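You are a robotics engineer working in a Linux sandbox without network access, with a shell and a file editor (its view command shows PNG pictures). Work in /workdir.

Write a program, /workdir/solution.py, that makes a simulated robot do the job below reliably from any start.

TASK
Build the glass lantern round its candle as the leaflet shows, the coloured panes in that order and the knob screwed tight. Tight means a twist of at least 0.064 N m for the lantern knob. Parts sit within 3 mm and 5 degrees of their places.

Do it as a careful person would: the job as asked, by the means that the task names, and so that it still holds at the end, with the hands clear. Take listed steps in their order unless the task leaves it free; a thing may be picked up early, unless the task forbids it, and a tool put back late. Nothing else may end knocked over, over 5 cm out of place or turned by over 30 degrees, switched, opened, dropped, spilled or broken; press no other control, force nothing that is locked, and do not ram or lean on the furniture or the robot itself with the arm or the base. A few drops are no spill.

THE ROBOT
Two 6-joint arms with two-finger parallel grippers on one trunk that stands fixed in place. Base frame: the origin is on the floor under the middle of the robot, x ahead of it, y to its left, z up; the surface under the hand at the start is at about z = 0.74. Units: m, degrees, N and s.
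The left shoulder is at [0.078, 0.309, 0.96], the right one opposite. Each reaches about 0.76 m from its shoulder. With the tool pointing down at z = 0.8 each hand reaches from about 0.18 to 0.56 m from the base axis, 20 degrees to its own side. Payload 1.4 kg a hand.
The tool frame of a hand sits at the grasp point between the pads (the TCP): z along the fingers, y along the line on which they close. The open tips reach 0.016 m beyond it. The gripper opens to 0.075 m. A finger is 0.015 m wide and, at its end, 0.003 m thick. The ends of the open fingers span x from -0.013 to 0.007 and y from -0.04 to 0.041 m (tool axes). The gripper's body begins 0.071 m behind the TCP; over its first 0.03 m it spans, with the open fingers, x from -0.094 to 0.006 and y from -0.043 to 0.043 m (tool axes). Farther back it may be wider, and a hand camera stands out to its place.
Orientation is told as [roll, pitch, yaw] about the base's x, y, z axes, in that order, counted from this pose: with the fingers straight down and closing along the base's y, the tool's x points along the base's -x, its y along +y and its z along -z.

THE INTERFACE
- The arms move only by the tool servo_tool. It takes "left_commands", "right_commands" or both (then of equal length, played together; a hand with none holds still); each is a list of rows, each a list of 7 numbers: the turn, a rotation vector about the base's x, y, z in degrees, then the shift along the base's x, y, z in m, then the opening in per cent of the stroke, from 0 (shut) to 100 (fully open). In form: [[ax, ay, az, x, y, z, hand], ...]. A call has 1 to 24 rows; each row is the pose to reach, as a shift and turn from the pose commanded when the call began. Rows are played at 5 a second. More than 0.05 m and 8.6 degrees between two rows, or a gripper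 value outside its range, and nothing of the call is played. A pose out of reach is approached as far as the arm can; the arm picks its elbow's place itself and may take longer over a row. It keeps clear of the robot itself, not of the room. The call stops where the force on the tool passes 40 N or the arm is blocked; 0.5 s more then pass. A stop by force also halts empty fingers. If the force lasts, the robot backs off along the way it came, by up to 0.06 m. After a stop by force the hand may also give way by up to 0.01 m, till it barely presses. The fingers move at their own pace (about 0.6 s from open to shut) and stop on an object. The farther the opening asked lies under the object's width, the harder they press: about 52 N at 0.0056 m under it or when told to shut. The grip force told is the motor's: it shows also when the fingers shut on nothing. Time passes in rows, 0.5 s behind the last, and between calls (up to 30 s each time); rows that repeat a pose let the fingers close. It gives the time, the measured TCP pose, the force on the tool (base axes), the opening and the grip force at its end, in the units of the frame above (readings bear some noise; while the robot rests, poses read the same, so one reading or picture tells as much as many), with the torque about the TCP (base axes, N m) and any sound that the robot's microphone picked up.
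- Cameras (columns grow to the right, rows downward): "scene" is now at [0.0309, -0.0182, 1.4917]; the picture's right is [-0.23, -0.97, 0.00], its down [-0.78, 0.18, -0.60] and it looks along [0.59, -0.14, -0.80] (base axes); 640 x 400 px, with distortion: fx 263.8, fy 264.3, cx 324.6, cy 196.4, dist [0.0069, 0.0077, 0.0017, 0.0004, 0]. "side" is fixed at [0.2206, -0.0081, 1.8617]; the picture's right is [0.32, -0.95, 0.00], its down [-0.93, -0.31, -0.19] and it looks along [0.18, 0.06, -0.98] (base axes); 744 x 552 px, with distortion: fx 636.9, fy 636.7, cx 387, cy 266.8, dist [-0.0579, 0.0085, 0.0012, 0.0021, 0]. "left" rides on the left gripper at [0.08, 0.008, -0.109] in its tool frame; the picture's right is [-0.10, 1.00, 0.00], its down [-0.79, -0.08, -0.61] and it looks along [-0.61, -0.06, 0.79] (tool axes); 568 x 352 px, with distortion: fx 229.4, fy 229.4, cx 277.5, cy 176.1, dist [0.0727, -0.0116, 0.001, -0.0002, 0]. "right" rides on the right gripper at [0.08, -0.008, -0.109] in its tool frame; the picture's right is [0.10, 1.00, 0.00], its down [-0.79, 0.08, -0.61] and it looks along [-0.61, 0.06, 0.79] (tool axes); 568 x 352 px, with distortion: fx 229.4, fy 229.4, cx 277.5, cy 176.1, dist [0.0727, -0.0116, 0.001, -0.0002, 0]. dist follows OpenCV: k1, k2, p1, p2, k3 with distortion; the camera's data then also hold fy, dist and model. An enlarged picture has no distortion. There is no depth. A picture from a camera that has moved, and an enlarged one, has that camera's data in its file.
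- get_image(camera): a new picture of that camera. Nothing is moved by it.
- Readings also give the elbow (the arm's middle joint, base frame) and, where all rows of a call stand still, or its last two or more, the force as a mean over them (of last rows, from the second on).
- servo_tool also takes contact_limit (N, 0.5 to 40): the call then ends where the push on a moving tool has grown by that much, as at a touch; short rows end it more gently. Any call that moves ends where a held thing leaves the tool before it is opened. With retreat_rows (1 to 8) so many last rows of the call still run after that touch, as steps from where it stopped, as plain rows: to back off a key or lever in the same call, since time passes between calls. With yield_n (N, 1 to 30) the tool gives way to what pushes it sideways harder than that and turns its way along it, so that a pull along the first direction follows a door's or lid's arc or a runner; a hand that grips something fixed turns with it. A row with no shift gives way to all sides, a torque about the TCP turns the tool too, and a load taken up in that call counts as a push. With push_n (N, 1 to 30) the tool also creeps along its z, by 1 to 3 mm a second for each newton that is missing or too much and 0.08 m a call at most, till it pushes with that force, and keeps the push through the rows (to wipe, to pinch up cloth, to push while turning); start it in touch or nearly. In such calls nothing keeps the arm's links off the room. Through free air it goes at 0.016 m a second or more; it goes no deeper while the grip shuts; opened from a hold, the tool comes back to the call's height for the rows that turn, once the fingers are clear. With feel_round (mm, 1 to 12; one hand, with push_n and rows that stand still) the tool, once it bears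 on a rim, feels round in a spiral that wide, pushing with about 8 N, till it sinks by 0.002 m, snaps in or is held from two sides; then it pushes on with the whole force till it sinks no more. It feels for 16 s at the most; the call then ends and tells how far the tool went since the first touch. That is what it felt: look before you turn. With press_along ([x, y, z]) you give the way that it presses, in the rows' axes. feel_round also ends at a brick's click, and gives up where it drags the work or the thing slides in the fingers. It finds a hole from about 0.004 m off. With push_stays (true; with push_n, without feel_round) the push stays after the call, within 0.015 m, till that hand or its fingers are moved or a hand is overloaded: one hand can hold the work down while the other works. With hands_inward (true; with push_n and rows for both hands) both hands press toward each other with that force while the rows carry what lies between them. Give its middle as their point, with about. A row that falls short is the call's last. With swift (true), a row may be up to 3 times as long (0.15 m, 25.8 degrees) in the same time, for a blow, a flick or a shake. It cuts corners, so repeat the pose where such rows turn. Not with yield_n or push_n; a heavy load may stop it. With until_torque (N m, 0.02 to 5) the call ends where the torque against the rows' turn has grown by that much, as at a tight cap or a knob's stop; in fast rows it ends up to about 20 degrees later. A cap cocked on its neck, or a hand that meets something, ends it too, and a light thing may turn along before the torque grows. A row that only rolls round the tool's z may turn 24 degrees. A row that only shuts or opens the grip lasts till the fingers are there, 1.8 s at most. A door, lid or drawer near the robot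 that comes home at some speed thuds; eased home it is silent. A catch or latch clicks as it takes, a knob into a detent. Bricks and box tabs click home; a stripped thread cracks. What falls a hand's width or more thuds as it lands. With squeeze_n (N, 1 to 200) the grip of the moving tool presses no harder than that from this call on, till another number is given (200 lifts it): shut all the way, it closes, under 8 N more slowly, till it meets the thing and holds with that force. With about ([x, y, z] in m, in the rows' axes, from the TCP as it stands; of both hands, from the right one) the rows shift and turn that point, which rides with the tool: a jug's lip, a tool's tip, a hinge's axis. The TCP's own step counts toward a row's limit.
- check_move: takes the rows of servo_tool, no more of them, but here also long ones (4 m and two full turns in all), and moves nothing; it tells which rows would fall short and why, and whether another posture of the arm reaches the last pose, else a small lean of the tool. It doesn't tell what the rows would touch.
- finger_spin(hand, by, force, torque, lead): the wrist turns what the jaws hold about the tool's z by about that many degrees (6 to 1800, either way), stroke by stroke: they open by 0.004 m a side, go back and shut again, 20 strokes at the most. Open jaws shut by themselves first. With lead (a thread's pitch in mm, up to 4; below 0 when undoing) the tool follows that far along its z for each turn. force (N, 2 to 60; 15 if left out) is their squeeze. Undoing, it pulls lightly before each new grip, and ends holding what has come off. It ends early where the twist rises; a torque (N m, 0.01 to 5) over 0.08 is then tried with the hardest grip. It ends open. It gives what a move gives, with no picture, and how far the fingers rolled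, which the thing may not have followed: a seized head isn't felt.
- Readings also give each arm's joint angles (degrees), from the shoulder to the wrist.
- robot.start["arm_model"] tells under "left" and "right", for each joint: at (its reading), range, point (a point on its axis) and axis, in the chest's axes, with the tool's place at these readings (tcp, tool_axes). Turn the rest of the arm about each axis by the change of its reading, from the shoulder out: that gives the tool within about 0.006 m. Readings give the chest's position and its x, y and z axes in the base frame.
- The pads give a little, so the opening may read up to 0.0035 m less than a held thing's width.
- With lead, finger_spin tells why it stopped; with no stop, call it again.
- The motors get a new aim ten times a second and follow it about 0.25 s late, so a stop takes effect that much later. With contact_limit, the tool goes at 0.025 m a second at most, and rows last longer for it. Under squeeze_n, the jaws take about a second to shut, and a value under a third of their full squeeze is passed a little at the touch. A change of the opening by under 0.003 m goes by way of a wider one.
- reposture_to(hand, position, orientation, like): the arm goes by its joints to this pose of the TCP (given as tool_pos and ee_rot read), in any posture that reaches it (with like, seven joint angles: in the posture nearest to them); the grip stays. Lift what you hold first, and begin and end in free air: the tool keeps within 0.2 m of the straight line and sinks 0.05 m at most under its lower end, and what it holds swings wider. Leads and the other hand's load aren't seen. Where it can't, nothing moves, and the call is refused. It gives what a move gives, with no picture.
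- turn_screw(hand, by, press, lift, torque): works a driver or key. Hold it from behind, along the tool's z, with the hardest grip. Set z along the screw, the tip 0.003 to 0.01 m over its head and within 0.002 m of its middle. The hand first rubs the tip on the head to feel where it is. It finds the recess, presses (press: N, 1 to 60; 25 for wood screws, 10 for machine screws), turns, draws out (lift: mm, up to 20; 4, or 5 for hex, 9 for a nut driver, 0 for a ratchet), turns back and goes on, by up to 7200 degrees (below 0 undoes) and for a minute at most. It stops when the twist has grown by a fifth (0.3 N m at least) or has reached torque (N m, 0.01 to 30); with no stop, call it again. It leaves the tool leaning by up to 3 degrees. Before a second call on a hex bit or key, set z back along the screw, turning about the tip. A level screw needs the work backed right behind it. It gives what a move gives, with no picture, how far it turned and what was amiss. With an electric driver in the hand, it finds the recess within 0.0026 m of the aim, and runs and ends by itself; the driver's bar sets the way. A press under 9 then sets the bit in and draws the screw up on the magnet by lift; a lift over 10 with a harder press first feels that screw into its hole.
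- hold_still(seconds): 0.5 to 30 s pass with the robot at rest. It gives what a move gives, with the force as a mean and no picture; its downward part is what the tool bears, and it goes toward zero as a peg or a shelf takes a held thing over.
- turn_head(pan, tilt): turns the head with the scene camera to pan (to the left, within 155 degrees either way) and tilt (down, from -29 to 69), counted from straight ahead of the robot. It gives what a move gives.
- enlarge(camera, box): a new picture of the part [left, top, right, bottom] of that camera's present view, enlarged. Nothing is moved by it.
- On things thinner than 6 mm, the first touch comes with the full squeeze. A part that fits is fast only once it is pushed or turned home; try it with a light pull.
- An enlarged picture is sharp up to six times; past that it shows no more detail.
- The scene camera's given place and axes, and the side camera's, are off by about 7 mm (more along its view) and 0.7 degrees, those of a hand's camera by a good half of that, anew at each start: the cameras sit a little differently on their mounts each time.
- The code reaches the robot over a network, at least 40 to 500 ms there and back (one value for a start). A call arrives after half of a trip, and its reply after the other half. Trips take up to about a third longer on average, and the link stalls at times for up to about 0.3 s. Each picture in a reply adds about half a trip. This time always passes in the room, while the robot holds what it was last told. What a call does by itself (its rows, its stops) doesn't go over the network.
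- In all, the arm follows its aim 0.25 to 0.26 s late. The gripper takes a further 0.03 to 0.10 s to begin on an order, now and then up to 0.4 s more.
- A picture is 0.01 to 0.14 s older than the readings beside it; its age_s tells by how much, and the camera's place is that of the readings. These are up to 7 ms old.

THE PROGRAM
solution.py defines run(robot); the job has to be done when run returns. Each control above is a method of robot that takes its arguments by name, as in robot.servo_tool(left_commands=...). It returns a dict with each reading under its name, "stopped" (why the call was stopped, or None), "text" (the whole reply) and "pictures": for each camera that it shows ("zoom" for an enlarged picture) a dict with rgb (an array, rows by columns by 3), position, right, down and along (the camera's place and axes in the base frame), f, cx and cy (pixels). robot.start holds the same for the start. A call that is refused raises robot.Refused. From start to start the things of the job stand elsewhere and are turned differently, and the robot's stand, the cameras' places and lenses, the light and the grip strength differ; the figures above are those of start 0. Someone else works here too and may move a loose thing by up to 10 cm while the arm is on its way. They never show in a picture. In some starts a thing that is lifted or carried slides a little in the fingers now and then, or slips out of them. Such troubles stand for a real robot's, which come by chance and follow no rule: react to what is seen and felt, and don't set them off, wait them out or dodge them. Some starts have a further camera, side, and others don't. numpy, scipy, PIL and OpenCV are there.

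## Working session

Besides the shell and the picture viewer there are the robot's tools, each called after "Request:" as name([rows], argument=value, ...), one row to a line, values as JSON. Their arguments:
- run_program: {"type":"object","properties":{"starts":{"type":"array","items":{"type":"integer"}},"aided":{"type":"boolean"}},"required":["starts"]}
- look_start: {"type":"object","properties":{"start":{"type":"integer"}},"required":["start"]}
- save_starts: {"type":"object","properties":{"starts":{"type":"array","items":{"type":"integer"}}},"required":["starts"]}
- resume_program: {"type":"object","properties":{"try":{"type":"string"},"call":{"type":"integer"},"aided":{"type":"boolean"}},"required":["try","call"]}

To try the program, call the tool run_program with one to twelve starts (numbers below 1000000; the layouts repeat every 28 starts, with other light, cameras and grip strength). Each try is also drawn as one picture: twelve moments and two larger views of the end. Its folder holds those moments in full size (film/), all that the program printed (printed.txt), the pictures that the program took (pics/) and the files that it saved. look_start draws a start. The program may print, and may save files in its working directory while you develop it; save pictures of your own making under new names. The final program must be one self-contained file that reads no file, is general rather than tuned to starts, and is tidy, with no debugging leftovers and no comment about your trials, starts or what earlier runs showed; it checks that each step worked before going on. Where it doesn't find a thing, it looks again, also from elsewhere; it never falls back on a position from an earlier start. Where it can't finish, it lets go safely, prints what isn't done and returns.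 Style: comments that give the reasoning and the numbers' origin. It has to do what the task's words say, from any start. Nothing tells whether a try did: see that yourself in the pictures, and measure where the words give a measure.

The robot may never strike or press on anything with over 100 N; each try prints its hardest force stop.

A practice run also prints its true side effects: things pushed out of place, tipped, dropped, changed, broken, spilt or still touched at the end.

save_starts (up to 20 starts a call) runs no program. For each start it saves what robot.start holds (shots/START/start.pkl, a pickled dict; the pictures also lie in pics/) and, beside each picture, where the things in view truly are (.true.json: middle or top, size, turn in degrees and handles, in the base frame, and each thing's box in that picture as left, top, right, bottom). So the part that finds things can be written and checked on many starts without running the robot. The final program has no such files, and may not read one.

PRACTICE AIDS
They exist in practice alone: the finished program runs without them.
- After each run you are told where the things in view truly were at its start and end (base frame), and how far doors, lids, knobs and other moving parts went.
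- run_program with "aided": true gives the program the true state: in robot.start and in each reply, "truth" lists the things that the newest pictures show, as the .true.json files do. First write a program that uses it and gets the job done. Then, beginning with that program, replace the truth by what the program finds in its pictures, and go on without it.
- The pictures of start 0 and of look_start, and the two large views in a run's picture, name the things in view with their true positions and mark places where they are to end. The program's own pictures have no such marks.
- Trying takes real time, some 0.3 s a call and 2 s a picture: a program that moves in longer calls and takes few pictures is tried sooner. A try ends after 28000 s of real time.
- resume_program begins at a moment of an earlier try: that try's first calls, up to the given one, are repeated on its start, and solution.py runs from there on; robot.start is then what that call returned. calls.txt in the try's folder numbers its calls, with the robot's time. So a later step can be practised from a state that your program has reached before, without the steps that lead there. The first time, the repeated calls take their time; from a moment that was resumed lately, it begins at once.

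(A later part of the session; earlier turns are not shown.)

```bash
cd /workdir; cat src/00_head* src/10_geometry* src/20_shapes*
```

```text
"""Builds the glass lantern round its candle.

The leaflet's steps: cup, candle, four posts, the blue and green panes,
the yellow and red panes, roof, knob.

The parts fit to half a millimetre, while the arms are soft and their readings
are millimetres and degrees off. So no move is taken on trust:
- The outlines of the parts are fitted to enlarged pictures. One filter turns
  the fits into the parts' poses and into the robot's own errors.
- A part is brought over its sockets while both hands and the head watch it, and
  is then lowered lightly. It counts as fitted only once it is seen to sit there.
- If the hands can't reach over all four sides of the base where it stands,
  the empty base is first slid to where they can.
- After any mishap the hands draw back, things are looked for anew,
  and the step is tried again.

Units are metres and radians, unless a comment says otherwise. A pose is a 4 x 4
matrix; a twist is a small turn (three numbers) followed by a shift (three more).
"""
from collections import Counter, namedtuple
from contextlib import contextmanager, suppress
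from functools import lru_cache
from itertools import permutations, product

import cv2
import numpy as np
from scipy.sparse.csgraph import dijkstra
from scipy.spatial import KDTree
from scipy.spatial.transform import Rotation


# ---------------------------------------------------------------- geometry

MM = 1e-3
DEG = np.pi / 180
UP = np.array([0.0, 0.0, 1.0])
TABLE = 0.74    # defines height; what the real one differs by counts as the arms' error
norm = np.linalg.norm
inv = np.linalg.inv


def best_of(options):
    return max(options, key=lambda option: option[0])


def turn(vector):
    return cv2.Rodrigues(np.asarray(vector, float))[0]


def turn_vector(matrix):
    return Rotation.from_matrix(matrix).as_rotvec()


def pose(R=np.eye(3), p=(0, 0, 0)):
    T = np.eye(4)
    T[:3, :3], T[:3, 3] = R, p
    return T


def placed(x, y, z, yaw=0.0):
    return pose(turn(UP * yaw), (x, y, z))


def shifted(T, by):
    return pose(p=by) @ T


def heading(T):
    return np.arctan2(T[1, 0], T[0, 0])


def apply(T, points):
    return np.asarray(points, float) @ T[:3, :3].T + T[:3, 3]


def carried(frames, points):
    """apply() for many frames at once; columns past the third are kept as they are."""
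    out = np.empty(frames.shape[:-2] + points.shape)
    out[..., :3] = points[:, :3] @ np.swapaxes(frames[..., :3, :3], -1, -2) + frames[..., None, :3, 3]
    out[..., 3:] = points[:, 3:]
    return out


def from_twist(d):
    return pose(turn(d[:3]), d[3:])


def to_twist(T):
    return np.r_[turn_vector(T[:3, :3]), T[:3, 3]]


def spread(degrees, mm):
    """Standard deviations of a pose: three turns, then three shifts."""
    return np.r_[np.ones(3) * degrees * DEG, np.ones(3) * mm * MM]


# ---------------------------------------------------------------- arm kinematics
# Lengths and ranges are those of robot.start["arm_model"], restated for the
# posture with the upper arm upright, the forearm level and the tool down.

SIDE = {"left": 1, "right": -1}
JOINT_AXES = (2, 1, 1, 1, 0, 2)
JOINT_OFFSETS = np.array([[0, 0, 0], [0.02, 0, 0], [0, 0, 0.264], [0.245, 0, 0.06],
                          [0, 0, -0.074], [0, 0, 0]])
TOOL_DOWN = np.diag([-1.0, 1.0, -1.0])
WRIST_TO_TCP = pose(TOOL_DOWN, (-0.044, 0, -0.1663))
ELBOW_STRAIGHT = -np.arctan2(JOINT_OFFSETS[3, 0], JOINT_OFFSETS[3, 2])
# Less than the full range: the hand keeps off its own pedestal, and the elbow stays bent.
JOINT_MIN = np.array([-148, -38, -72, -178, -88, -118]) * DEG
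JOINT_MAX = np.array([148, 118, 85, -2, 88, 118]) * DEG


def shoulder(hand):
    return np.array([0.06, 0.3 * SIDE[hand], 0.96])


def link_frames(hand, q):
    """Frames of the six links and of the tool, for one posture or many."""
    q = np.asarray(q)
    T, frames = pose(p=shoulder(hand)), []
    for j, axis in enumerate(JOINT_AXES):
        a, b = (axis + 1) % 3, (axis + 2) % 3
        step = np.empty(q.shape[:-1] + (4, 4))
        step[...] = pose(p=JOINT_OFFSETS[j])
        step[..., a, a] = step[..., b, b] = np.cos(q[..., j])
        step[..., b, a] = np.sin(q[..., j])
        step[..., a, b] = -step[..., b, a]
        T = T @ step
        frames.append(T)
    return frames + [T @ WRIST_TO_TCP]


def forward(hand, q):
    return link_frames(hand, q)[-1]


def inverse(hand, T):
    """Elbow-up joint angles for one tool pose or many; NaN where it is too far."""
    W = T @ inv(WRIST_TO_TCP)
    x, y, z = np.moveaxis(W[..., :3, 3] - shoulder(hand), -1, 0)
    q1 = np.arctan2(y, x)
    c, s = np.cos(q1)[..., None], np.sin(q1)[..., None]
    outward = c * W[..., 0, :3] + s * W[..., 1, :3]
    across = c * W[..., 1, :3] - s * W[..., 0, :3]
    pitch = np.arctan2(outward[..., 2], W[..., 2, 2])
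    q5 = -np.arcsin(np.clip(across[..., 2], -1, 1))
    q6 = np.arctan2(across[..., 0], across[..., 1])
    lead, upper, fore, drop = norm(JOINT_OFFSETS[1:5], axis=1)
    out, up = np.hypot(x, y) - lead + drop * np.sin(pitch), z + drop * np.cos(pitch)
    cosine = (out ** 2 + up ** 2 - upper ** 2 - fore ** 2) / (2 * upper * fore)
    bend = np.arccos(np.where(np.abs(cosine) < 1, cosine, np.nan))
    q2 = np.arctan2(out, up) - np.arctan2(fore * np.sin(bend), upper + fore * np.cos(bend))
    q3 = bend + ELBOW_STRAIGHT
    return np.stack([q1, q2, q3, pitch - q2 - q3, q5, q6], -1)


def joint_room(q):
    """How far the nearest joint is from its end. A nearly straight elbow turns much for
    little reach, so for it each 5 mm of reach to spare, after the first, count as 3 degrees."""
    bend = np.maximum(q[..., 2] - ELBOW_STRAIGHT, 0)
    spare = norm(JOINT_OFFSETS[2:4], axis=1).sum() * (1 - np.cos(bend / 2))
    room = np.minimum(np.minimum(q - JOINT_MIN, JOINT_MAX - q).min(-1), (spare / (5 * MM) - 1) * 3 * DEG)
    return np.nan_to_num(room, nan=-1.0)


def jacobian(hand, q, point):
    """Turn and shift of a point that rides with the tool, per radian of each joint."""
    frames = link_frames(hand, q)
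    axes = np.array([F[:3, k] for F, k in zip(frames, JOINT_AXES)])
    levers = apply(frames[-1], point) - np.array([F[:3, 3] for F in frames[:6]])
    return np.r_[axes.T, np.cross(axes, levers).T]


def levers(hand, q, point):
    """The torque on each joint per newton of weight at a point that rides with the tool."""
    frames = link_frames(hand, q)
    centre = (frames[-1] @ np.r_[point, 1])[..., :3]
    return np.stack([-np.cross(F[..., :3, k], centre - F[..., :3, 3])[..., 2]
                     for F, k in zip(frames, JOINT_AXES)], -1)


def read_pose(reply, hand):
    R = Rotation.from_euler("xyz", reply[hand + "_ee_rot"], degrees=True).as_matrix()
    return pose(R @ TOOL_DOWN, reply[hand + "_tool_pos"])


def read_joints(reply, hand):
    """The joint readings, sharpened by the tool's: 0.1 degree is nearly 1 mm there."""
    a, s = reply[hand + "_joint angles"], SIDE[hand]
    q = np.array([-s * a[0], a[1], a[3] - 90, a[4] - 90, s * (a[5] - 90), s * a[6]]) * DEG
    T, told = forward(hand, q), read_pose(reply, hand)
    gap = np.r_[turn_vector(told[:3, :3] @ T[:3, :3].T), told[:3, 3] - T[:3, 3]]
    weight = 0.04 * DEG / spread(0.04, 0.06)
    J = jacobian(hand, q, (0, 0, 0)) * weight[:, None]
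    return q + np.linalg.solve(J.T @ J + np.eye(6), J.T @ (gap * weight))


def camera_pose(picture):
    U, _, V = np.linalg.svd(np.c_[picture["right"], picture["down"], picture["along"]])
    return pose(U @ V, picture["position"])


# ---------------------------------------------------------------- shapes

def rectangle(length, width=None, x=0, y=0):
    half = np.array([length, width or length]) / 2
    return np.array([[1, -1], [1, 1], [-1, 1], [-1, -1]]) * half + [x, y]


def circle(count):
    angles = (np.arange(count) + 0.5) * 2 * np.pi / count
    return np.c_[np.cos(angles), np.sin(angles)]


def at_height(outline, z):
    return np.c_[outline, np.full(len(outline), z)] * MM


class Shape:
    """The edges that the cameras look for, and the convex solids that hide
    other things and are kept clear of. Sizes go in as mm; z = 0 is the foot."""

    def __init__(self, symmetry=1, colour="warm", bevel=0.1):
        self.symmetry = symmetry    # turns about z that look alike; 0 if round
        self.bevel = bevel * MM     # how far an edge may seem off because it isn't sharp
        self.yaws = np.arange(0, 360 / symmetry, 4) * DEG if symmetry else [0]
        self.colour, self.glass = colour, colour in PANES_FROM_ABOVE
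        self.edges, self.cones, self.solids = [], [], []
        self.hull = np.zeros((0, 3))

    def line(self, a, b):
        self.edges.append(np.array([[a, b]], float) * MM)

    def loop(self, outline, z):
        for a, b in zip(outline, np.roll(outline, -1, 0)):
            self.line([*a, z], [*b, z])

    def ring(self, radius, z, x=0, y=0):
        """A circle as short tangents, so that every sample lies on it."""
        rays = circle(48 if radius > 10 else 16)
        points, along = rays * radius + [x, y], rays[:, ::-1] * [-0.05, 0.05]
        tangents = np.stack([at_height(points - along, z), at_height(points + along, z)], 1)
        self.edges += np.split(tangents, 4)

    def solid(self, lower, z0, z1, upper=None):
        a, b = at_height(lower, z0), at_height(lower if upper is None else upper, z1)
        normals = np.cross(np.roll(a + b, -1, 0) - a - b, b - a)
        normals = np.r_[normals, normals * [1, 1, 0], [UP, -UP]]    # upright planes box a taper in
        normals = np.unique((normals / norm(normals, axis=1)[:, None]).round(9), axis=0)
        self.solids.append((normals, (np.r_[a, b] @ normals.T).max(0)))
        rims = zip(np.r_[a, b, a], np.r_[np.roll(a, 1, 0), np.roll(b, 1, 0), b])
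        points = [np.linspace(p, q, int(norm(q - p) / (16 * MM)) + 2) for p, q in rims]
        self.hull = np.unique(np.concatenate([self.hull] + points).round(5), axis=0)
        self.middle = (self.hull.min(0) + self.hull.max(0)) / 2
        self.radius = norm(self.hull - self.middle, axis=1).max()

    def prism(self, lower, z0, z1, upper=None, foot=True):
        upper = lower if upper is None else upper
        self.solid(lower, z0, z1, upper)
        self.loop(upper, z1)
        if foot:
            self.loop(lower, z0)
        for a, b in zip(lower, upper):
            self.line([*a, z0], [*b, z1])

    def lathe(self, profile, rings=()):
        for (r0, z0), (r1, z1) in zip(profile, profile[1:]):
            self.cones.append(np.array([r0, z0, r1, z1]) * MM)
            rays = circle(12 if r0 > 5 else 6)
            self.solid(rays * r0, z0, z1, rays * r1)
        for i in rings:
            self.ring(*profile[i])

    def slanted(self, degrees):
        """Its pose when tipped so far, with its middle over the origin and its lowest point at z = 0."""
        T = pose(turn([0, degrees * DEG, 0])) @ pose(p=-self.middle * UP)
        return shifted(T, -apply(T, self.hull)[:, 2].min() * UP)

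    def segments(self, eye):
        """All edges, with the round parts' outlines as seen from eye, and each one's number."""
        edges = list(self.edges)
        bearing, distance = np.arctan2(eye[1], eye[0]), np.hypot(eye[0], eye[1])
        for r0, z0, r1, z1 in self.cones:
            cosine = (r0 + (r1 - r0) * (eye[2] - z0) / (z1 - z0)) / distance
            if abs(cosine) < 1:
                for a in bearing + np.arccos(cosine) * np.array([1, -1]):
                    ray = np.array([np.cos(a), np.sin(a)])
                    edges.append(np.array([[[*ray * r0, z0], [*ray * r1, z1]]]))
        return np.concatenate(edges), np.repeat(np.arange(len(edges)), list(map(len, edges)))

    def hides(self, eye, points, grow):
        """Which of the points have one of the solids, grown so much, between them and eye."""
        hidden = np.zeros(len(points), bool)
        for normals, offsets in self.solids:
            a, b = points @ normals.T - offsets - grow, normals @ eye - offsets - grow
            crossing = a / np.where(a == b, 1, a - b)
            enter = np.where(a > 0, np.where(b < 0, crossing, 2), 0).max(1)
            leave = np.where((a <= 0) & (b > 0), crossing, 1).min(1)
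            hidden |= enter < leave
        return hidden

    def distance(self, points):
        """Distance to the nearest solid; too small, never too large, off its corners."""
        return np.min([(points @ n.T - d).max(-1) for n, d in self.solids], 0)


# The kit's sizes in mm, measured on enlarged pictures of its parts.
PITCH = 110             # between the sockets of the base, and the holes of the roof
BASE_TOP = 26
TENON = 15              # the length of a post's square foot
POST_TOP = 140          # from the post's foot, without the pin
PANE = (98, 3, 122)
CHIMNEY_TOP = 64
STUD_TOP = 73
PANES_FROM_ABOVE = ("red", "yellow", "green", "blue")    # the leaflet's ring, anticlockwise


def base_shape():
    shape = Shape(4, "grey")
    shape.prism(rectangle(150), 0, BASE_TOP, foot=False)    # its foot is lost in shadow
    for x, y in rectangle(PITCH):
        shape.loop(rectangle(13, 13, x, y), BASE_TOP)
    shape.ring(24.75, BASE_TOP)
    return shape


def cup_shape():
    shape = Shape(0, bevel=0.35)
    shape.lathe([(23.5, 0), (23.5, 31.7)], rings=(0, 1))
    shape.ring(21.1, 31.8)
    return shape


def candle_shape():
    shape = Shape(0, "wax", bevel=0.25)
    shape.lathe([(19, 0), (19, 66.5), (17, 69.3)], rings=(0, 2))
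    shape.solid(rectangle(2), 69, 77)
    return shape


def post_shape():
    shape = Shape(4)
    shape.prism(rectangle(12), 2, TENON)
    shape.solid(rectangle(20), TENON + 0.5, POST_TOP)
    side = np.array([10 - 10j, 10 - 2.25j, 5 - 2.25j, 5 + 2.25j, 10 + 2.25j])    # with its groove
    outline = np.array([(corner.real, corner.imag) for k in range(4) for corner in side * 1j ** k])
    shape.loop(outline, TENON + 0.5)
    shape.loop(outline, POST_TOP)
    for x, y in outline[np.abs(outline).max(1) > 9]:
        shape.line([x, y, TENON], [x, y, POST_TOP])
    shape.solid(circle(6) * 3.3, POST_TOP, POST_TOP + 10)
    return shape


def pane_shape(colour):
    shape = Shape(2, colour)
    shape.prism(rectangle(*PANE[:2]), 0, PANE[2])
    return shape


def roof_shape():
    shape = Shape(4)
    shape.prism(rectangle(140), 0, 12)
    for x, y in rectangle(PITCH):
        shape.ring(4.1, 12, x, y)
    shape.prism(rectangle(94.2), 13.9, 40, rectangle(35.7))
    shape.lathe([(16.6, 40), (16.6, CHIMNEY_TOP)], rings=(1,))
    shape.lathe([(2.7, CHIMNEY_TOP), (2.7, STUD_TOP)])
    return shape


def knob_shape():
    shape = Shape(0)
    shape.lathe([(11, 0), (11, 7)], rings=(0,))
    shape.lathe([(14, 7), (14, 20.1), (11.1, 24.9), (5, 27.7)], rings=(0, 1, 2))
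    return shape


def block_shape(length, width, height):
    shape = Shape(2)
    shape.prism(rectangle(length, width), 0, height, foot=False)
    return shape


def leaflet_shape():
    """An A3 card that leans back on a stand and faces the robot."""
    shape = Shape(1, "pale")
    shape.yaws = np.arange(-48, 49, 4) * DEG
    shape.solid(rectangle(190, 420, 28), 0, 265, rectangle(4, 420, 69))
    corners = [(-67, -210, 1), (-67, 210, 1), (67, 210, 265), (67, -210, 265)]
    for a, b in zip(corners, np.roll(corners, 1, 0)):
        shape.line(a, b)
    return shape


# ---------------------------------------------------------------- the arm's body
# Measured on pictures that one hand took of the other, in mm.

# Sections of a finger in the tool frame: z, least x, most x, thickness.
FINGER = np.array([[-65, -90, 9, 23], [-50, -56, 8, 21], [-40, -43, 8, 17],
                   [-20, -29, 7, 10], [0, -17, 6, 5], [16, -7, 5, 3]])
STROKE = 75 * MM
PAD = np.array([-3, 0, 6]) * MM    # the middle of the finger pads
# Balls (x, y, z, radius) round the upper arm, the forearm, the wrist and, in the
# tool frame, round the gripper's body and its camera.
LINK_BALLS = {
    1: [(0, 0, z, 48) for z in (70, 135, 200, 264)],
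    2: [(x, 0, 60, 42) for x in (50, 100, 150, 200, 245)],
    3: [(38, 0, -30, 42), (68, 0, -74, 42), (0, 0, -74, 42)],
    6: [(x, y, -79, 16) for x in (-78, -55, -32, -9) for y in (-31, 0, 31)]
       + [(-44, 0, -120, 36), (-75, 0, -100, 22), (85, 0, -120, 24)]
       + [(x, 0, -123, 12) for x in (5, 28, 50)]}


def trunk_shape():
    """The shelf that the arms stand on, as far as check_move guards it, and the head's mast."""
    shape = block_shape(356, 900, 160)
    shape.solid(rectangle(80, 80, -40), 160, 800)
    return shape


@lru_cache
def finger_shape(opening):
    shape = Shape()
    for side in (1, -1):
        cuts = [rectangle(x1 - x0, thick, (x0 + x1) / 2, side * (opening / MM + thick) / 2)
                for _, x0, x1, thick in FINGER]
        for i in range(len(FINGER) - 1):
            shape.solid(cuts[i], FINGER[i, 0], FINGER[i + 1, 0], cuts[i + 1])
    shape.solid(rectangle(98, 90, -43), -92, -65)
    return shape


@lru_cache
def finger_balls(opening):
    balls = []
    for z in (14.5, 7, -1, -9, -18, -28, -40, -55):
        x0, x1, thick = (np.interp(z, FINGER[:, 0], column) for column in FINGER.T[1:])
        for x in np.linspace(x0 + thick / 2, x1 - thick / 2, 3 if z > -50 else 4):
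            balls += [(x, side * (opening / MM + thick) / 2, z, thick / 2) for side in (1, -1)]
    return np.array(balls) * MM


def link_balls(frames):
    return np.concatenate([carried(frames[k], np.array(balls) * MM)
                           for k, balls in LINK_BALLS.items()], -2)
```

```bash
cd /workdir; cat src/30_belief* src/40_vision*
```

```text
# ---------------------------------------------------------------- what is believed
# The readings are off by degrees and the fits are to half a millimetre, so one
# Kalman filter holds every unknown: the arms' and cameras' errors and the pose
# of each thing. Every picture of a known thing sharpens all of them together.

SLOTS = 6 * 30


def adjoint(T):
    """Takes a small turn and shift in the frame T into the frame that T is given in."""
    A = np.kron(np.eye(2), T[:3, :3])
    A[3:, :3] = np.cross(T[:3, 3], T[:3, :3].T).T
    return A


class Belief:
    def __init__(self):
        self.covariance = np.zeros((SLOTS, SLOTS))
        self.unknowns = []

    def correct(self, change):
        for unknown in self.unknowns:
            unknown.correct(change[unknown.slot])


class Unknown:
    """Six numbers of the belief."""

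    def __init__(self, belief, value, sigma):
        self.belief = belief
        self.slot = slice(6 * len(belief.unknowns), 6 * len(belief.unknowns) + 6)
        belief.unknowns.append(self)
        self.reset(value, sigma)

    def reset(self, value, sigma, keep=0.0):
        """Starts afresh, but for the share keep of the old ties to the other unknowns."""
        P = self.belief.covariance
        P[self.slot] *= keep
        P[:, self.slot] *= keep
        P[self.slot, self.slot] += (1 - keep ** 2) * np.diag(np.square(sigma))
        self.value = value

    def correct(self, change):
        self.value = self.value + change


class Frame(Unknown):
    """A pose that rides on a parent; without one it stands in the room."""

    def __init__(self, belief, parent, value, sigma):
        super().__init__(belief, value, sigma)
        self.parent = parent

    def correct(self, change):
        self.value = self.value @ from_twist(change)

    @property
    def pose(self):
        return self.parent.pose @ self.value if self.parent else self.value

    def sensitivity(self):
        """How the frame moves in the room with each number of the belief."""
        J = self.parent.sensitivity() if self.parent else np.zeros((6, SLOTS))
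        J[:, self.slot] += adjoint(self.pose)
        return J

    def against(self, other):
        """The same as seen from another frame, in this one's own axes."""
        return adjoint(inv(self.pose)) @ (self.sensitivity() - (other.sensitivity() if other else 0))

    def doubt(self, other):
        """Covariance of this pose as seen from another frame."""
        J = self.against(other)
        return J @ self.belief.covariance @ J.T + np.diag(spread(0.001, 0.001) ** 2)

    def ride_on(self, parent):
        A = np.eye(SLOTS)
        A[self.slot] = self.against(parent)
        self.belief.covariance = A @ self.belief.covariance @ A.T
        self.value = inv(parent.pose) @ self.pose if parent else self.pose
        self.parent = parent

    def loosen(self, covariance):
        self.belief.covariance[self.slot, self.slot] += covariance

    def observe(self, other, relative, information):
        """Takes in the likeliest pose in the other frame and how firmly it was measured."""
        J, C = self.against(other), self.doubt(other)
        PJ = self.belief.covariance @ J.T
        for _ in range(2):    # once more, since a correction by degrees isn't linear
            gap = to_twist(inv(self.pose) @ other.pose @ relative)
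            self.belief.correct(PJ @ np.linalg.solve(C, gap))
        gain = np.linalg.solve(np.eye(6) + information @ C, information)
        self.belief.covariance -= PJ @ (gain + gain.T) @ PJ.T / 2


# ---------------------------------------------------------------- pictures

# Hue and its half range (degrees), least and most saturation, least brightness.
COLOURS = {"table": (217, 14, 0.2, 0.6, 60), "grey": (0, 181, 0, 0.2, 60),
           "pale": (0, 181, 0, 0.22, 150), "warm": (28, 38, 0.14, 1, 25),
           "wax": (35, 40, 0, 0.55, 80), "red": (355, 20, 0.45, 1, 25),
           "yellow": (42, 20, 0.4, 1, 40), "green": (130, 45, 0.4, 1, 20),
           "blue": (236, 18, 0.52, 1, 25)}
DIRECTIONS = 12    # edges are sorted into so many directions


class View:
    """An enlarged picture (these have no distortion), made ready for matching edges."""

    def __init__(self, picture):
        self.rgb = np.ascontiguousarray(picture["rgb"])
        self.f, self.centre = picture["f"], np.array([picture["cx"], picture["cy"]])
        self.size = np.array(self.rgb.shape[1::-1])
        values = self.rgb.astype(np.float32) + 8
        # Squaring undoes the camera's gamma, which would draw edges to their dark side.
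        self.light = cv2.GaussianBlur(values ** 2, (0, 0), 0.8)
        # The root does the opposite, so that edges in the shade are found too.
        soft = cv2.GaussianBlur(22 * np.sqrt(values), (0, 0), 1.1)
        gx, gy = cv2.Sobel(soft, cv2.CV_32F, 1, 0), cv2.Sobel(soft, cv2.CV_32F, 0, 1)
        channel = np.hypot(gx, gy).argmax(2)[..., None]
        gx, gy = (np.take_along_axis(g, channel, 2)[..., 0] for g in (gx, gy))
        self.grain = np.median(np.hypot(gx, gy))
        edges = cv2.Canny((4 * gx).astype(np.int16), (4 * gy).astype(np.int16),
                          32 + 6 * self.grain, 72 + 12 * self.grain, L2gradient=True) > 0
        rows, columns = np.nonzero(edges)
        angles = np.arctan2(gy[edges], gx[edges])
        self.gaps = np.full((DIRECTIONS, *edges.shape), 99, np.float32)
        for k in range(DIRECTIONS):
            blank = np.ones(edges.shape, np.uint8)
            blank[rows, columns] = np.abs(np.sin(angles - k * np.pi / DIRECTIONS)) > 0.3
            self.gaps[k, 1:-1, 1:-1] = cv2.distanceTransform(blank, cv2.DIST_L2, 3)[1:-1, 1:-1].clip(0, 99)

    def pixels(self, points):
        return self.centre + self.f * points[..., :2] / np.maximum(points[..., 2:], 0.01)

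    def inside(self, pixels, margin=4):
        return ((pixels > margin) & (pixels < self.size - 1 - margin)).all(-1)

    def index(self, pixels):
        whole = np.rint(pixels).clip(0, self.size - 1).astype(int)
        return whole[..., 1], whole[..., 0]

    def mask(self, colour):
        hue, half, least, most, bright = COLOURS[colour]
        h, s, v = cv2.split(cv2.cvtColor(cv2.GaussianBlur(self.rgb.astype(np.float32), (0, 0), 1),
                                         cv2.COLOR_RGB2HSV))
        return (np.abs((h - hue + 180) % 360 - 180) < half) & (s >= least) & (s <= most) & (v > bright)

    def across(self, points, tangents):
        """Pixels of points on edges, and the unit vectors across the edges there."""
        pixels = self.pixels(points)
        along = self.pixels(points + 0.1 * MM * tangents) - pixels
        return pixels, along[..., ::-1] * [-1, 1] / (norm(along, axis=-1, keepdims=True) + 1e-12)

    def match(self, pixels, normals, tolerance):
        """About the share of the points that have an edge of their direction so near."""
        k = np.rint(np.arctan2(normals[..., 1], normals[..., 0]) * DIRECTIONS / np.pi).astype(int)
        return (1 / (1 + (self.gaps[(k % DIRECTIONS, *self.index(pixels))] / tolerance) ** 2)).mean(-1)

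    def snap(self, pixels, normals, reach):
        """How far along each normal the best edge lies, and its contrast (0 if none)."""
        steps = np.arange(-reach - 1.5, reach + 1.6, 0.5)
        lines = pixels[:, None] + steps[:, None] * normals[:, None]
        aside = normals[:, None, ::-1] * [1.5, -1.5]
        profile = np.mean([cv2.remap(self.light, (lines + k * aside).astype(np.float32), None,
                                     cv2.INTER_CUBIC, borderMode=cv2.BORDER_REPLICATE)
                           for k in (-1, 0, 1)], 0)
        slope = norm(profile[:, 2:] - profile[:, :-2], axis=2)
        before, here, after, steps = slope[:, :-2], slope[:, 1:-1], slope[:, 2:], steps[2:-2]
        soft = 22 * np.abs(profile) ** 0.25
        contrast = norm(soft[:, 3:-1] - soft[:, 1:-3], axis=2)
        contrast *= (here >= before) & (here > after) & (contrast > 2 + 0.3 * self.grain)
        merit = contrast / (contrast + 8) * np.exp(-0.85 * (steps / reach) ** 2)
        best = np.arange(len(merit)), merit.argmax(1)
        peak = 0.25 * (after - before)[best] / np.maximum((2 * here - before - after)[best], 1e-6)
        return steps[best[1]] + peak.clip(-0.25, 0.25), contrast[best]


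def edge_samples(shape, view, T, hidden=None, margin=4):
    """Points on the edges that show with the shape at T in the camera's frame,
    some 6 pixels apart, with their tangents and the numbers of their edges."""
    eye = inv(T)[:3, 3]
    segments, numbers = shape.segments(eye)
    ends = view.pixels(apply(T, segments))
    counts = (norm(ends[:, 1] - ends[:, 0], axis=1) // 6).clip(1, 80).astype(int)
    which = np.repeat(np.arange(len(segments)), counts)
    share = np.concatenate([np.arange(1, n + 1) / (n + 1) for n in counts])
    along = segments[which, 1] - segments[which, 0]
    points = segments[which, 0] + share[:, None] * along
    # Of glass only the outline shows well: edges with none of it behind them either.
    tested = 2 * points - eye if shape.glass else points
    shown = view.inside(view.pixels(apply(T, points)), margin)
    shown &= ~shape.hides(eye, tested, -0.1 * MM)
    if hidden and shown.any():
        shown[shown] = ~hidden(apply(T, points[shown]))
    return points[shown], (along / norm(along, axis=1)[:, None])[shown], numbers[which][shown]


def search(view, T, samples, doubt, random):
    """The twist of the pose T, within its doubt, that lays the samples best on edges.
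    Random poses are bred with a shrinking tolerance."""
    points, tangents, numbers = samples
    # Short edges get more than their share: they alone fix a long thing lengthwise.
    shares = np.cumsum(np.bincount(numbers)[numbers] ** -0.5)
    some = np.searchsorted(shares, np.linspace(0, shares[-1], 160))
    points, seen = points[some], apply(T, points[some])
    pixels, normals = view.across(seen, tangents[some] @ T[:3, :3].T)
    root = np.linalg.cholesky(doubt)
    moves = (np.cross(root[:3].T[:, None], points) + root[3:].T[:, None]) @ T[:3, :3].T
    flow = (view.pixels(seen + moves / 100) - pixels).reshape(6, -1) * 100
    power, modes = np.linalg.eigh(flow @ flow.T / len(points))
    swing = np.sqrt(np.maximum(power, 1e-9))    # pixels per standard deviation of each mode
    moves = modes.T @ moves.reshape(6, -1)
    tolerance = max(1.5, swing.max() / 7)
    count = int(np.clip(30 * np.maximum(swing / tolerance, 1).prod(), 200, 3000))
    brood = np.r_[np.zeros((1, 6)), random.normal(0, 1.3, (count, 6))]
    while True:
        moved = view.pixels(seen + (brood @ moves).reshape(len(brood), -1, 3))
        merit = view.match(moved, normals, tolerance) - 0.004 * (brood ** 2).sum(1)
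        best = brood[np.argsort(-merit)[:max(count // 80, 10)]]
        if tolerance < 1.5:
            return root @ modes @ best[0]
        scatter = random.normal(size=(20 * len(best), 6)) * np.minimum(0.6 * tolerance / swing, 0.5)
        brood = np.r_[best, np.repeat(best, 20, 0) + scatter]
        tolerance *= 0.75


Fit = namedtuple("Fit", "pose information quality pixels good")


def fit(shape, view, expected, doubt, hidden, random):
    """The shape's likeliest pose in the camera's frame; None if too little of it is in view.
    The quality is the share of the samples that end on an edge."""
    samples = edge_samples(shape, view, expected, hidden, -20)
    if len(samples[0]) < 15:
        return None
    T = expected @ from_twist(search(view, expected, samples, doubt, random))
    prior = inv(doubt)
    for reach in (5, 4, 3, 2.5, 2.5):
        points, tangents, numbers = edge_samples(shape, view, T, hidden)
        if len(points) < 15:
            return None
        seen = apply(T, points)
        pixels, normals = view.across(seen, tangents @ T[:3, :3].T)
        offsets, contrast = view.snap(pixels, normals, reach)
        scale = view.f / seen[:, 2]
        slope = np.c_[normals, -(normals * seen[:, :2]).sum(1) / seen[:, 2]] * scale[:, None] @ T[:3, :3]
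        J = np.c_[np.cross(points, slope), slope]
        # Each sample has 0.3 px of noise. All of an edge share a further 0.15 px, and
        # its bevel, so a long edge counts little more than a short one.
        shared = np.hypot(0.15, shape.bevel * scale)
        trust = contrast / (contrast + 6) / (0.3 ** 2 + np.bincount(numbers)[numbers] * shared ** 2)
        misses, pull = offsets, prior @ to_twist(inv(expected) @ T)
        for _ in range(3):
            weights = trust / (1 + (misses / (0.25 * reach + shared)) ** 2) ** 2
            information = J.T @ (J * weights[:, None])
            step = np.linalg.solve(information + prior, J.T @ (weights * offsets) - pull)
            misses = offsets - J @ step
        T = T @ from_twist(step)
    good = (contrast > 0) & (np.abs(misses) < 0.6 + 2.5 * shared)
    return Fit(T, information, good.mean(), view.pixels(apply(T, points)), good)


def sweep(shape, view, camera, rests, wanted, on_table):
    """Poses on the table, best first, at which the shape (lying as one of rests says)
    covers wanted pixels and its edges fall on the picture's."""
    step = max(4 * MM, shape.radius / 14)    # 4 degrees move its rim by as much
    spots = np.mgrid[0.1:1.0:step, -0.65:0.65:step].reshape(2, -1).T
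    spots = np.c_[spots, np.full(len(spots), TABLE)][on_table(spots) > 0]
    into_view = inv(camera)
    centres = apply(into_view, spots + UP * apply(rests[0], shape.middle)[2])
    near = cv2.dilate(wanted.astype(np.uint8), np.ones((25, 25))) > 0
    spots = spots[near[view.index(view.pixels(centres))] & view.inside(view.pixels(centres))]
    if not len(spots):
        return []
    # Turns are counted from the line of sight, so that the same edges show at every spot.
    bearing = np.arctan2(*(spots - camera[:3, 3]).T[1::-1])
    frames = np.tile(np.eye(4), (len(spots), 1, 1))
    frames[:, :3, :3], frames[:, :3, 3] = Rotation.from_rotvec(np.outer(bearing, UP)).as_matrix(), spots
    probes = shape.hull[np.linspace(0, len(shape.hull) - 1, 16).astype(int)] * 0.75 + shape.middle * 0.25
    merits, poses = [], []
    all_round = np.arange(0, 2 * np.pi, step / shape.radius)
    for rest in [placed(0, 0, 0, yaw) @ rest for rest in rests
                 for yaw in (shape.yaws if abs(rest[2, 2]) > 0.99 else all_round)]:
        T = into_view @ frames @ rest
        filled = wanted[view.index(view.pixels(carried(T, probes)))].mean(1)
        T, filled = T[filled > 0.5], filled[filled > 0.5]
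        if len(T):
            points, tangents, _ = edge_samples(shape, view, T[len(T) // 2], margin=-999)
            some = np.linspace(0, len(points) - 1, 70).astype(int)
            pixels, normals = view.across(carried(T, points[some]),
                                          tangents[some] @ np.swapaxes(T[:, :3, :3], 1, 2))
            merit = view.match(pixels, normals, 0.8 * step * view.f / T[:, 2:3, 3]) * (1 + filled)
            best = np.argsort(-merit)[:200]
            merits.append(merit[best])
            poses.append(camera @ T[best])
    found, ends = [], [(0, 0, 0), 2 * shape.middle * UP]
    for T in np.concatenate(poses)[np.argsort(-np.concatenate(merits))[:300 * len(rests)]] if poses else []:
        if len(found) < 2 + len(rests) and all(norm(apply(T - other, ends), axis=1).max() > 3 * step for other in found):
            found.append(T)
    return found
```

```bash
cd /workdir; cat src/50_arm*
```

```text
# ---------------------------------------------------------------- an arm

class Trouble(Exception):
    """A step did not go as meant."""


# Properties of this kind of arm, from comparing commands, readings and pictures.
PLAY = 0.165 * DEG                                    # the first joint's gear play, each way
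STIFFNESS = np.array([80, 80, 80, 10, 10, 10])        # N m per radian
LAG = np.array([0.3, 0.8, 0.55, 0.45, 0.25, 0.15]) * DEG       # by friction, after a slow move
SCATTER = np.array([0.05, 0.15, 0.15, 0.1, 0.09, 0.1]) * DEG   # of where a joint comes to rest
SAG = np.array([0, 0.75, 1.2, 1.8, 3.5, 0]) * DEG     # of the links, per metre of the hand's lever
WANDER = np.array([0.07, 0.04, 0.04, 0.06, 0.06, 0.06]) * DEG  # what all that leaves unexplained
# Moves that surely get past friction and play: upward, and of the joints that don't pitch.
HOP = 25 * MM
SWING = np.array([0.8, 0, 0, 0, 1.2, 1.2]) * DEG


def eased(length):
    """Shares of a way of so many full rows, starting softly and dying away:
    soft joints ring after a sudden stop and then stick anywhere."""
    for count in range(3, 999):
        rows = np.arange(count)
        steps = np.minimum(1, np.minimum(0.4 * 2.0 ** rows, 0.03 * 2.4 ** rows[::-1]))
        if steps.sum() >= length:
            return np.cumsum(steps) / steps.sum()


def resampled(path, marks, wanted):
    return np.stack([np.interp(wanted, marks, column) for column in np.transpose(path)], -1)


class Arm:
    """Postures and poses here are the true ones as far as they are known;
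    only motors and command are in the robot's own terms."""

    def __init__(self, robot, belief, hand):
        self.robot, self.hand, self.reply = robot, hand, robot.start
        self.other = None
        self.in_step = False
        self.motors = self.command = read_joints(robot.start, hand)
        self.lag = LAG.copy()
        self.forget_spot()
        self.slack = 0.0
        self.opening = self.width = STROKE
        self.load = None
        self.root = Frame(belief, None, pose(p=shoulder(hand)), spread((0.4, 0.8, 0.1), (11, 6, 6)))
        self.zero = Unknown(belief, np.zeros(6), np.array([0.6, 0.6, 0.6, 3, 3, 3]) * DEG)
        self.sag = Unknown(belief, SAG, 0.7 * SAG)
        self.wander = Unknown(belief, np.zeros(6), WANDER)
        self.mount = inv(forward(hand, self.motors)) @ camera_pose(robot.start["pictures"][hand])
        self.camera = Frame(belief, self, self.mount, spread(0.35, 3))

    def forget_spot(self):
        """What makes up for friction is learnt anew at each spot."""
        self.trim = np.zeros(6)    # added to the commands of plain moves
        self.lead = np.zeros(6)    # the same for landings
        self.landings = np.zeros(6)
        self.pitch = None

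    def error(self, q):
        """How far the links stand from the motors, and the levers of the hand's weight."""
        lever = levers(self.hand, q, np.array([-44, 0, -96]) * MM)    # about where that weight acts
        return self.zero.value + self.wander.value + self.sag.value * lever, lever

    @property
    def joints(self):
        return self.motors + self.error(self.motors + self.zero.value)[0] + self.slack * np.eye(6)[0]

    @property
    def stand(self):
        return self.root.value @ pose(p=-shoulder(self.hand))

    @property
    def pose(self):
        return self.frames(self.joints)[-1]

    def frames(self, q):
        return [self.stand @ F for F in link_frames(self.hand, q)]

    def posture(self, T):
        return inverse(self.hand, inv(self.stand) @ T)

    def room(self, q):
        return joint_room(q - self.zero.value)

    def screws(self):
        """How the tool moves in the room with each joint."""
        return np.array([adjoint(F)[:, k] for F, k in zip(self.frames(self.joints), JOINT_AXES)]).T

    def sensitivity(self):
        J, screws = self.root.sensitivity(), self.screws()
        J[:, self.zero.slot] = J[:, self.wander.slot] = screws
        J[:, self.sag.slot] = screws * self.error(self.joints)[1]
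        return J

    def note(self, reply):
        """Takes in a new reading. The first link stays behind until its play is used up."""
        self.reply, self.width, motors = reply, reply[self.hand + "_width"], read_joints(reply, self.hand)
        moved = motors - self.motors
        self.slack = np.clip(self.slack - moved[0], -PLAY, PLAY)
        self.motors = motors
        keep = np.exp(-norm(moved) / (25 * DEG) - min(abs(moved[0]) / DEG, 0.5))
        self.wander.reset(self.wander.value * keep, WANDER, keep)

    def play(self, commands, **options):
        """Plays joint commands as rows. None may be out of range: that would cut the call short."""
        commands = np.clip(commands, JOINT_MIN + DEG, JOINT_MAX - DEG)
        for some in np.split(commands, range(24, len(commands), 24)):
            start, strain = forward(self.hand, self.command), self.command - self.motors
            rows = [np.r_[turn_vector(T[:3, :3] @ start[:3, :3].T) / DEG,
                          T[:3, 3] - start[:3, 3], 100 * self.opening / STROKE].tolist()
                    for T in forward(self.hand, some)]
            reply = self.robot.servo_tool(**{self.hand + "_commands": rows}, **options)
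            for arm in (self, self.other):    # a waiting arm creeps by up to 2 mm a minute
                arm.note(reply)
            self.command, stopped = some[-1], self.reply["stopped"]
            if stopped or "out of reach" in self.reply["text"]:
                self.command, self.in_step = self.motors + (0 if stopped else strain), False
                raise Trouble(f"the {self.hand} arm {stopped or 'fell short'}")
            if self.load and not self.holds(self.load):
                raise Trouble(f"the {self.load.name} has left the fingers")

    def get_in_step(self):
        """Rows count from the robot's last aim, which is only guessed at the start
        and after a call was cut short. In free air, this sets it outright."""
        T = forward(self.hand, self.command)
        angles = Rotation.from_matrix(T[:3, :3] @ TOOL_DOWN).as_euler("xyz", degrees=True)
        with suppress(self.robot.Refused):
            self.note(self.robot.reposture_to(hand=self.hand, position=T[:3, 3].tolist(), orientation=angles.tolist(),
                                              like=list(self.reply[self.hand + "_joint angles"])))
            self.in_step = True

    def rows(self, path, pace):
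        """The path cut into rows; pace is the most that the tool goes in one."""
        path = resampled(path, np.arange(len(path)), np.arange(16 * len(path) - 15) / 16)
        T = forward(self.hand, path)
        # A row of 30 mm is paired with one of 7 degrees, which is inside the robot's limits.
        turns = norm(np.diff(T[:, :3, :3], axis=0), axis=(1, 2)) / np.sqrt(2) * 30 * MM / (7 * DEG)
        marks = np.r_[0, np.cumsum(np.maximum(norm(np.diff(T[:, :3, 3], axis=0), axis=1), turns))]
        return resampled(path, marks, eased(marks[-1] / pace) * marks[-1])

    def drive(self, path, pace):
        self.play(self.rows([self.command, *path], pace))

    def order(self, postures):
        """The command that would bring the arm to a posture if there were no friction."""
        if np.any(self.room(postures) < -2.9 * DEG):
            raise Trouble(f"out of the {self.hand} arm's reach")
        command = postures - self.error(postures)[0]
        if self.load:
            centre = apply(self.load.value, self.load.shape.middle)
            command -= self.load.weight * levers(self.hand, postures, centre) / STIFFNESS
        return command

    def follow(self, path, pace=30 * MM):
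        self.drive(self.order(np.array(path)) + self.trim, pace)

    def learn(self, posture, share):
        """Makes up in later commands for a share of what the last one fell short of the posture."""
        self.trim += share * (posture - self.joints).clip(-2 * DEG, 2 * DEG)

    def line(self, start, end):
        """Postures that take the tool straight from one pose to another."""
        twist = to_twist(inv(start) @ end)
        count = int(max(norm(twist[3:]) / (6 * MM), norm(twist[:3]) / (3 * DEG))) + 2
        return self.posture(np.array([start @ from_twist(twist * s) for s in np.linspace(0, 1, count)]))

    def glide(self, T, pace=10 * MM):
        self.follow(self.line(self.pose, T)[1:], pace)

    def pursue(self, T, pace=5 * MM):
        """Like glide, but it keeps the strain that is on the joints, so each call that falls short pushes harder."""
        self.drive(self.command + self.order(self.line(self.pose, T)[1:]) - self.order(self.joints), pace)

    def miss(self, goal, point, slack):
        """How far point, a pose that rides with the tool, is from goal in units
        of slack, and how far it goes with each joint."""
        here = inv(self.pose @ point)
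        return to_twist(here @ goal) / slack, adjoint(here) @ self.screws() / slack[:, None]

    def descent(self, point):
        """Turns of the pitching joints per metre that point sinks straight down. The tool
        pitches a little with it, so that none of the three is slow enough to stick. That
        pitch is kept for the spot, since the lag changes sides with a joint's direction."""
        J = jacobian(self.hand, self.joints, point[:3, 3])[3:, 1:4]
        outward = turn(UP * self.joints[0])[:, 0]
        pitches = np.linspace(-2, 2, 17)
        ways = np.linalg.solve([outward @ J, J[2], np.ones(3)], [0 * pitches, 0 * pitches - 1, pitches]).T
        if self.pitch is None:
            briskness = (np.abs(ways) * HOP / LAG[1:4]).min(1).clip(0, 3.5)
            self.pitch = np.argmax(briskness - 0.1 * np.abs(pitches))
        return np.r_[0, ways[self.pitch], 0, 0]

    def land(self, goal, point, slack):
        """Hops up and comes down with point on goal. Sticking joints make no small steps, but
        the same way down repeats to some 0.5 mm. Joints 1, 5 and 6 swing back and forth at the
        top if that gains more than their scatter loses; else friction holds them still."""
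        miss, J = self.miss(goal, point, slack)
        choices = []
        for moving in product((0, 1), [1], [1], [1], (0, 1), (0, 1)):
            step = np.linalg.lstsq(J * moving, miss, rcond=None)[0]
            choices.append((norm(miss - J @ step) ** 2 + norm(J * moving * SCATTER) ** 2, moving, step))
        _, moving, step = min(choices)
        end, swing, down = self.joints + step, SWING * moving, HOP * self.descent(point)
        self.lead = np.where(self.landings, self.lead, self.lag * np.sign(down + SWING))
        order = np.where(moving, self.order(end) + self.lead, self.command)
        rows = [*self.rows([self.command, order - down - swing], 15 * MM)]
        if swing.any():
            rows += [order - down - share * swing for share in (0.6, 0.25, 0.08, 0)]
        # The last rows let it creep to a halt before it is read.
        self.play([*rows, *self.rows([order - down, order], 4 * MM), order, order])
        if moving[0]:
            self.slack = -PLAY
        self.landings += moving
        self.lead += moving / self.landings.clip(1.3, 3) * (end - self.joints).clip(-DEG, DEG)
        self.lag += 0.1 * ((self.lead * np.sign(down + SWING)).clip(0, 2 * LAG) - self.lag) * moving

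    def dip(self, depth, point):
        self.drive([self.command + depth * self.descent(point)], 4 * MM)

    def grip(self, opening, **options):
        self.opening = min(opening, STROKE)
        self.play([self.command], **options)

    def holds(self, part):
        """The pads give, so the opening reads up to 3.5 mm under the width."""
        return max(part.width - 4.5 * MM, 1 * MM) < self.width < part.width + 2 * MM
```

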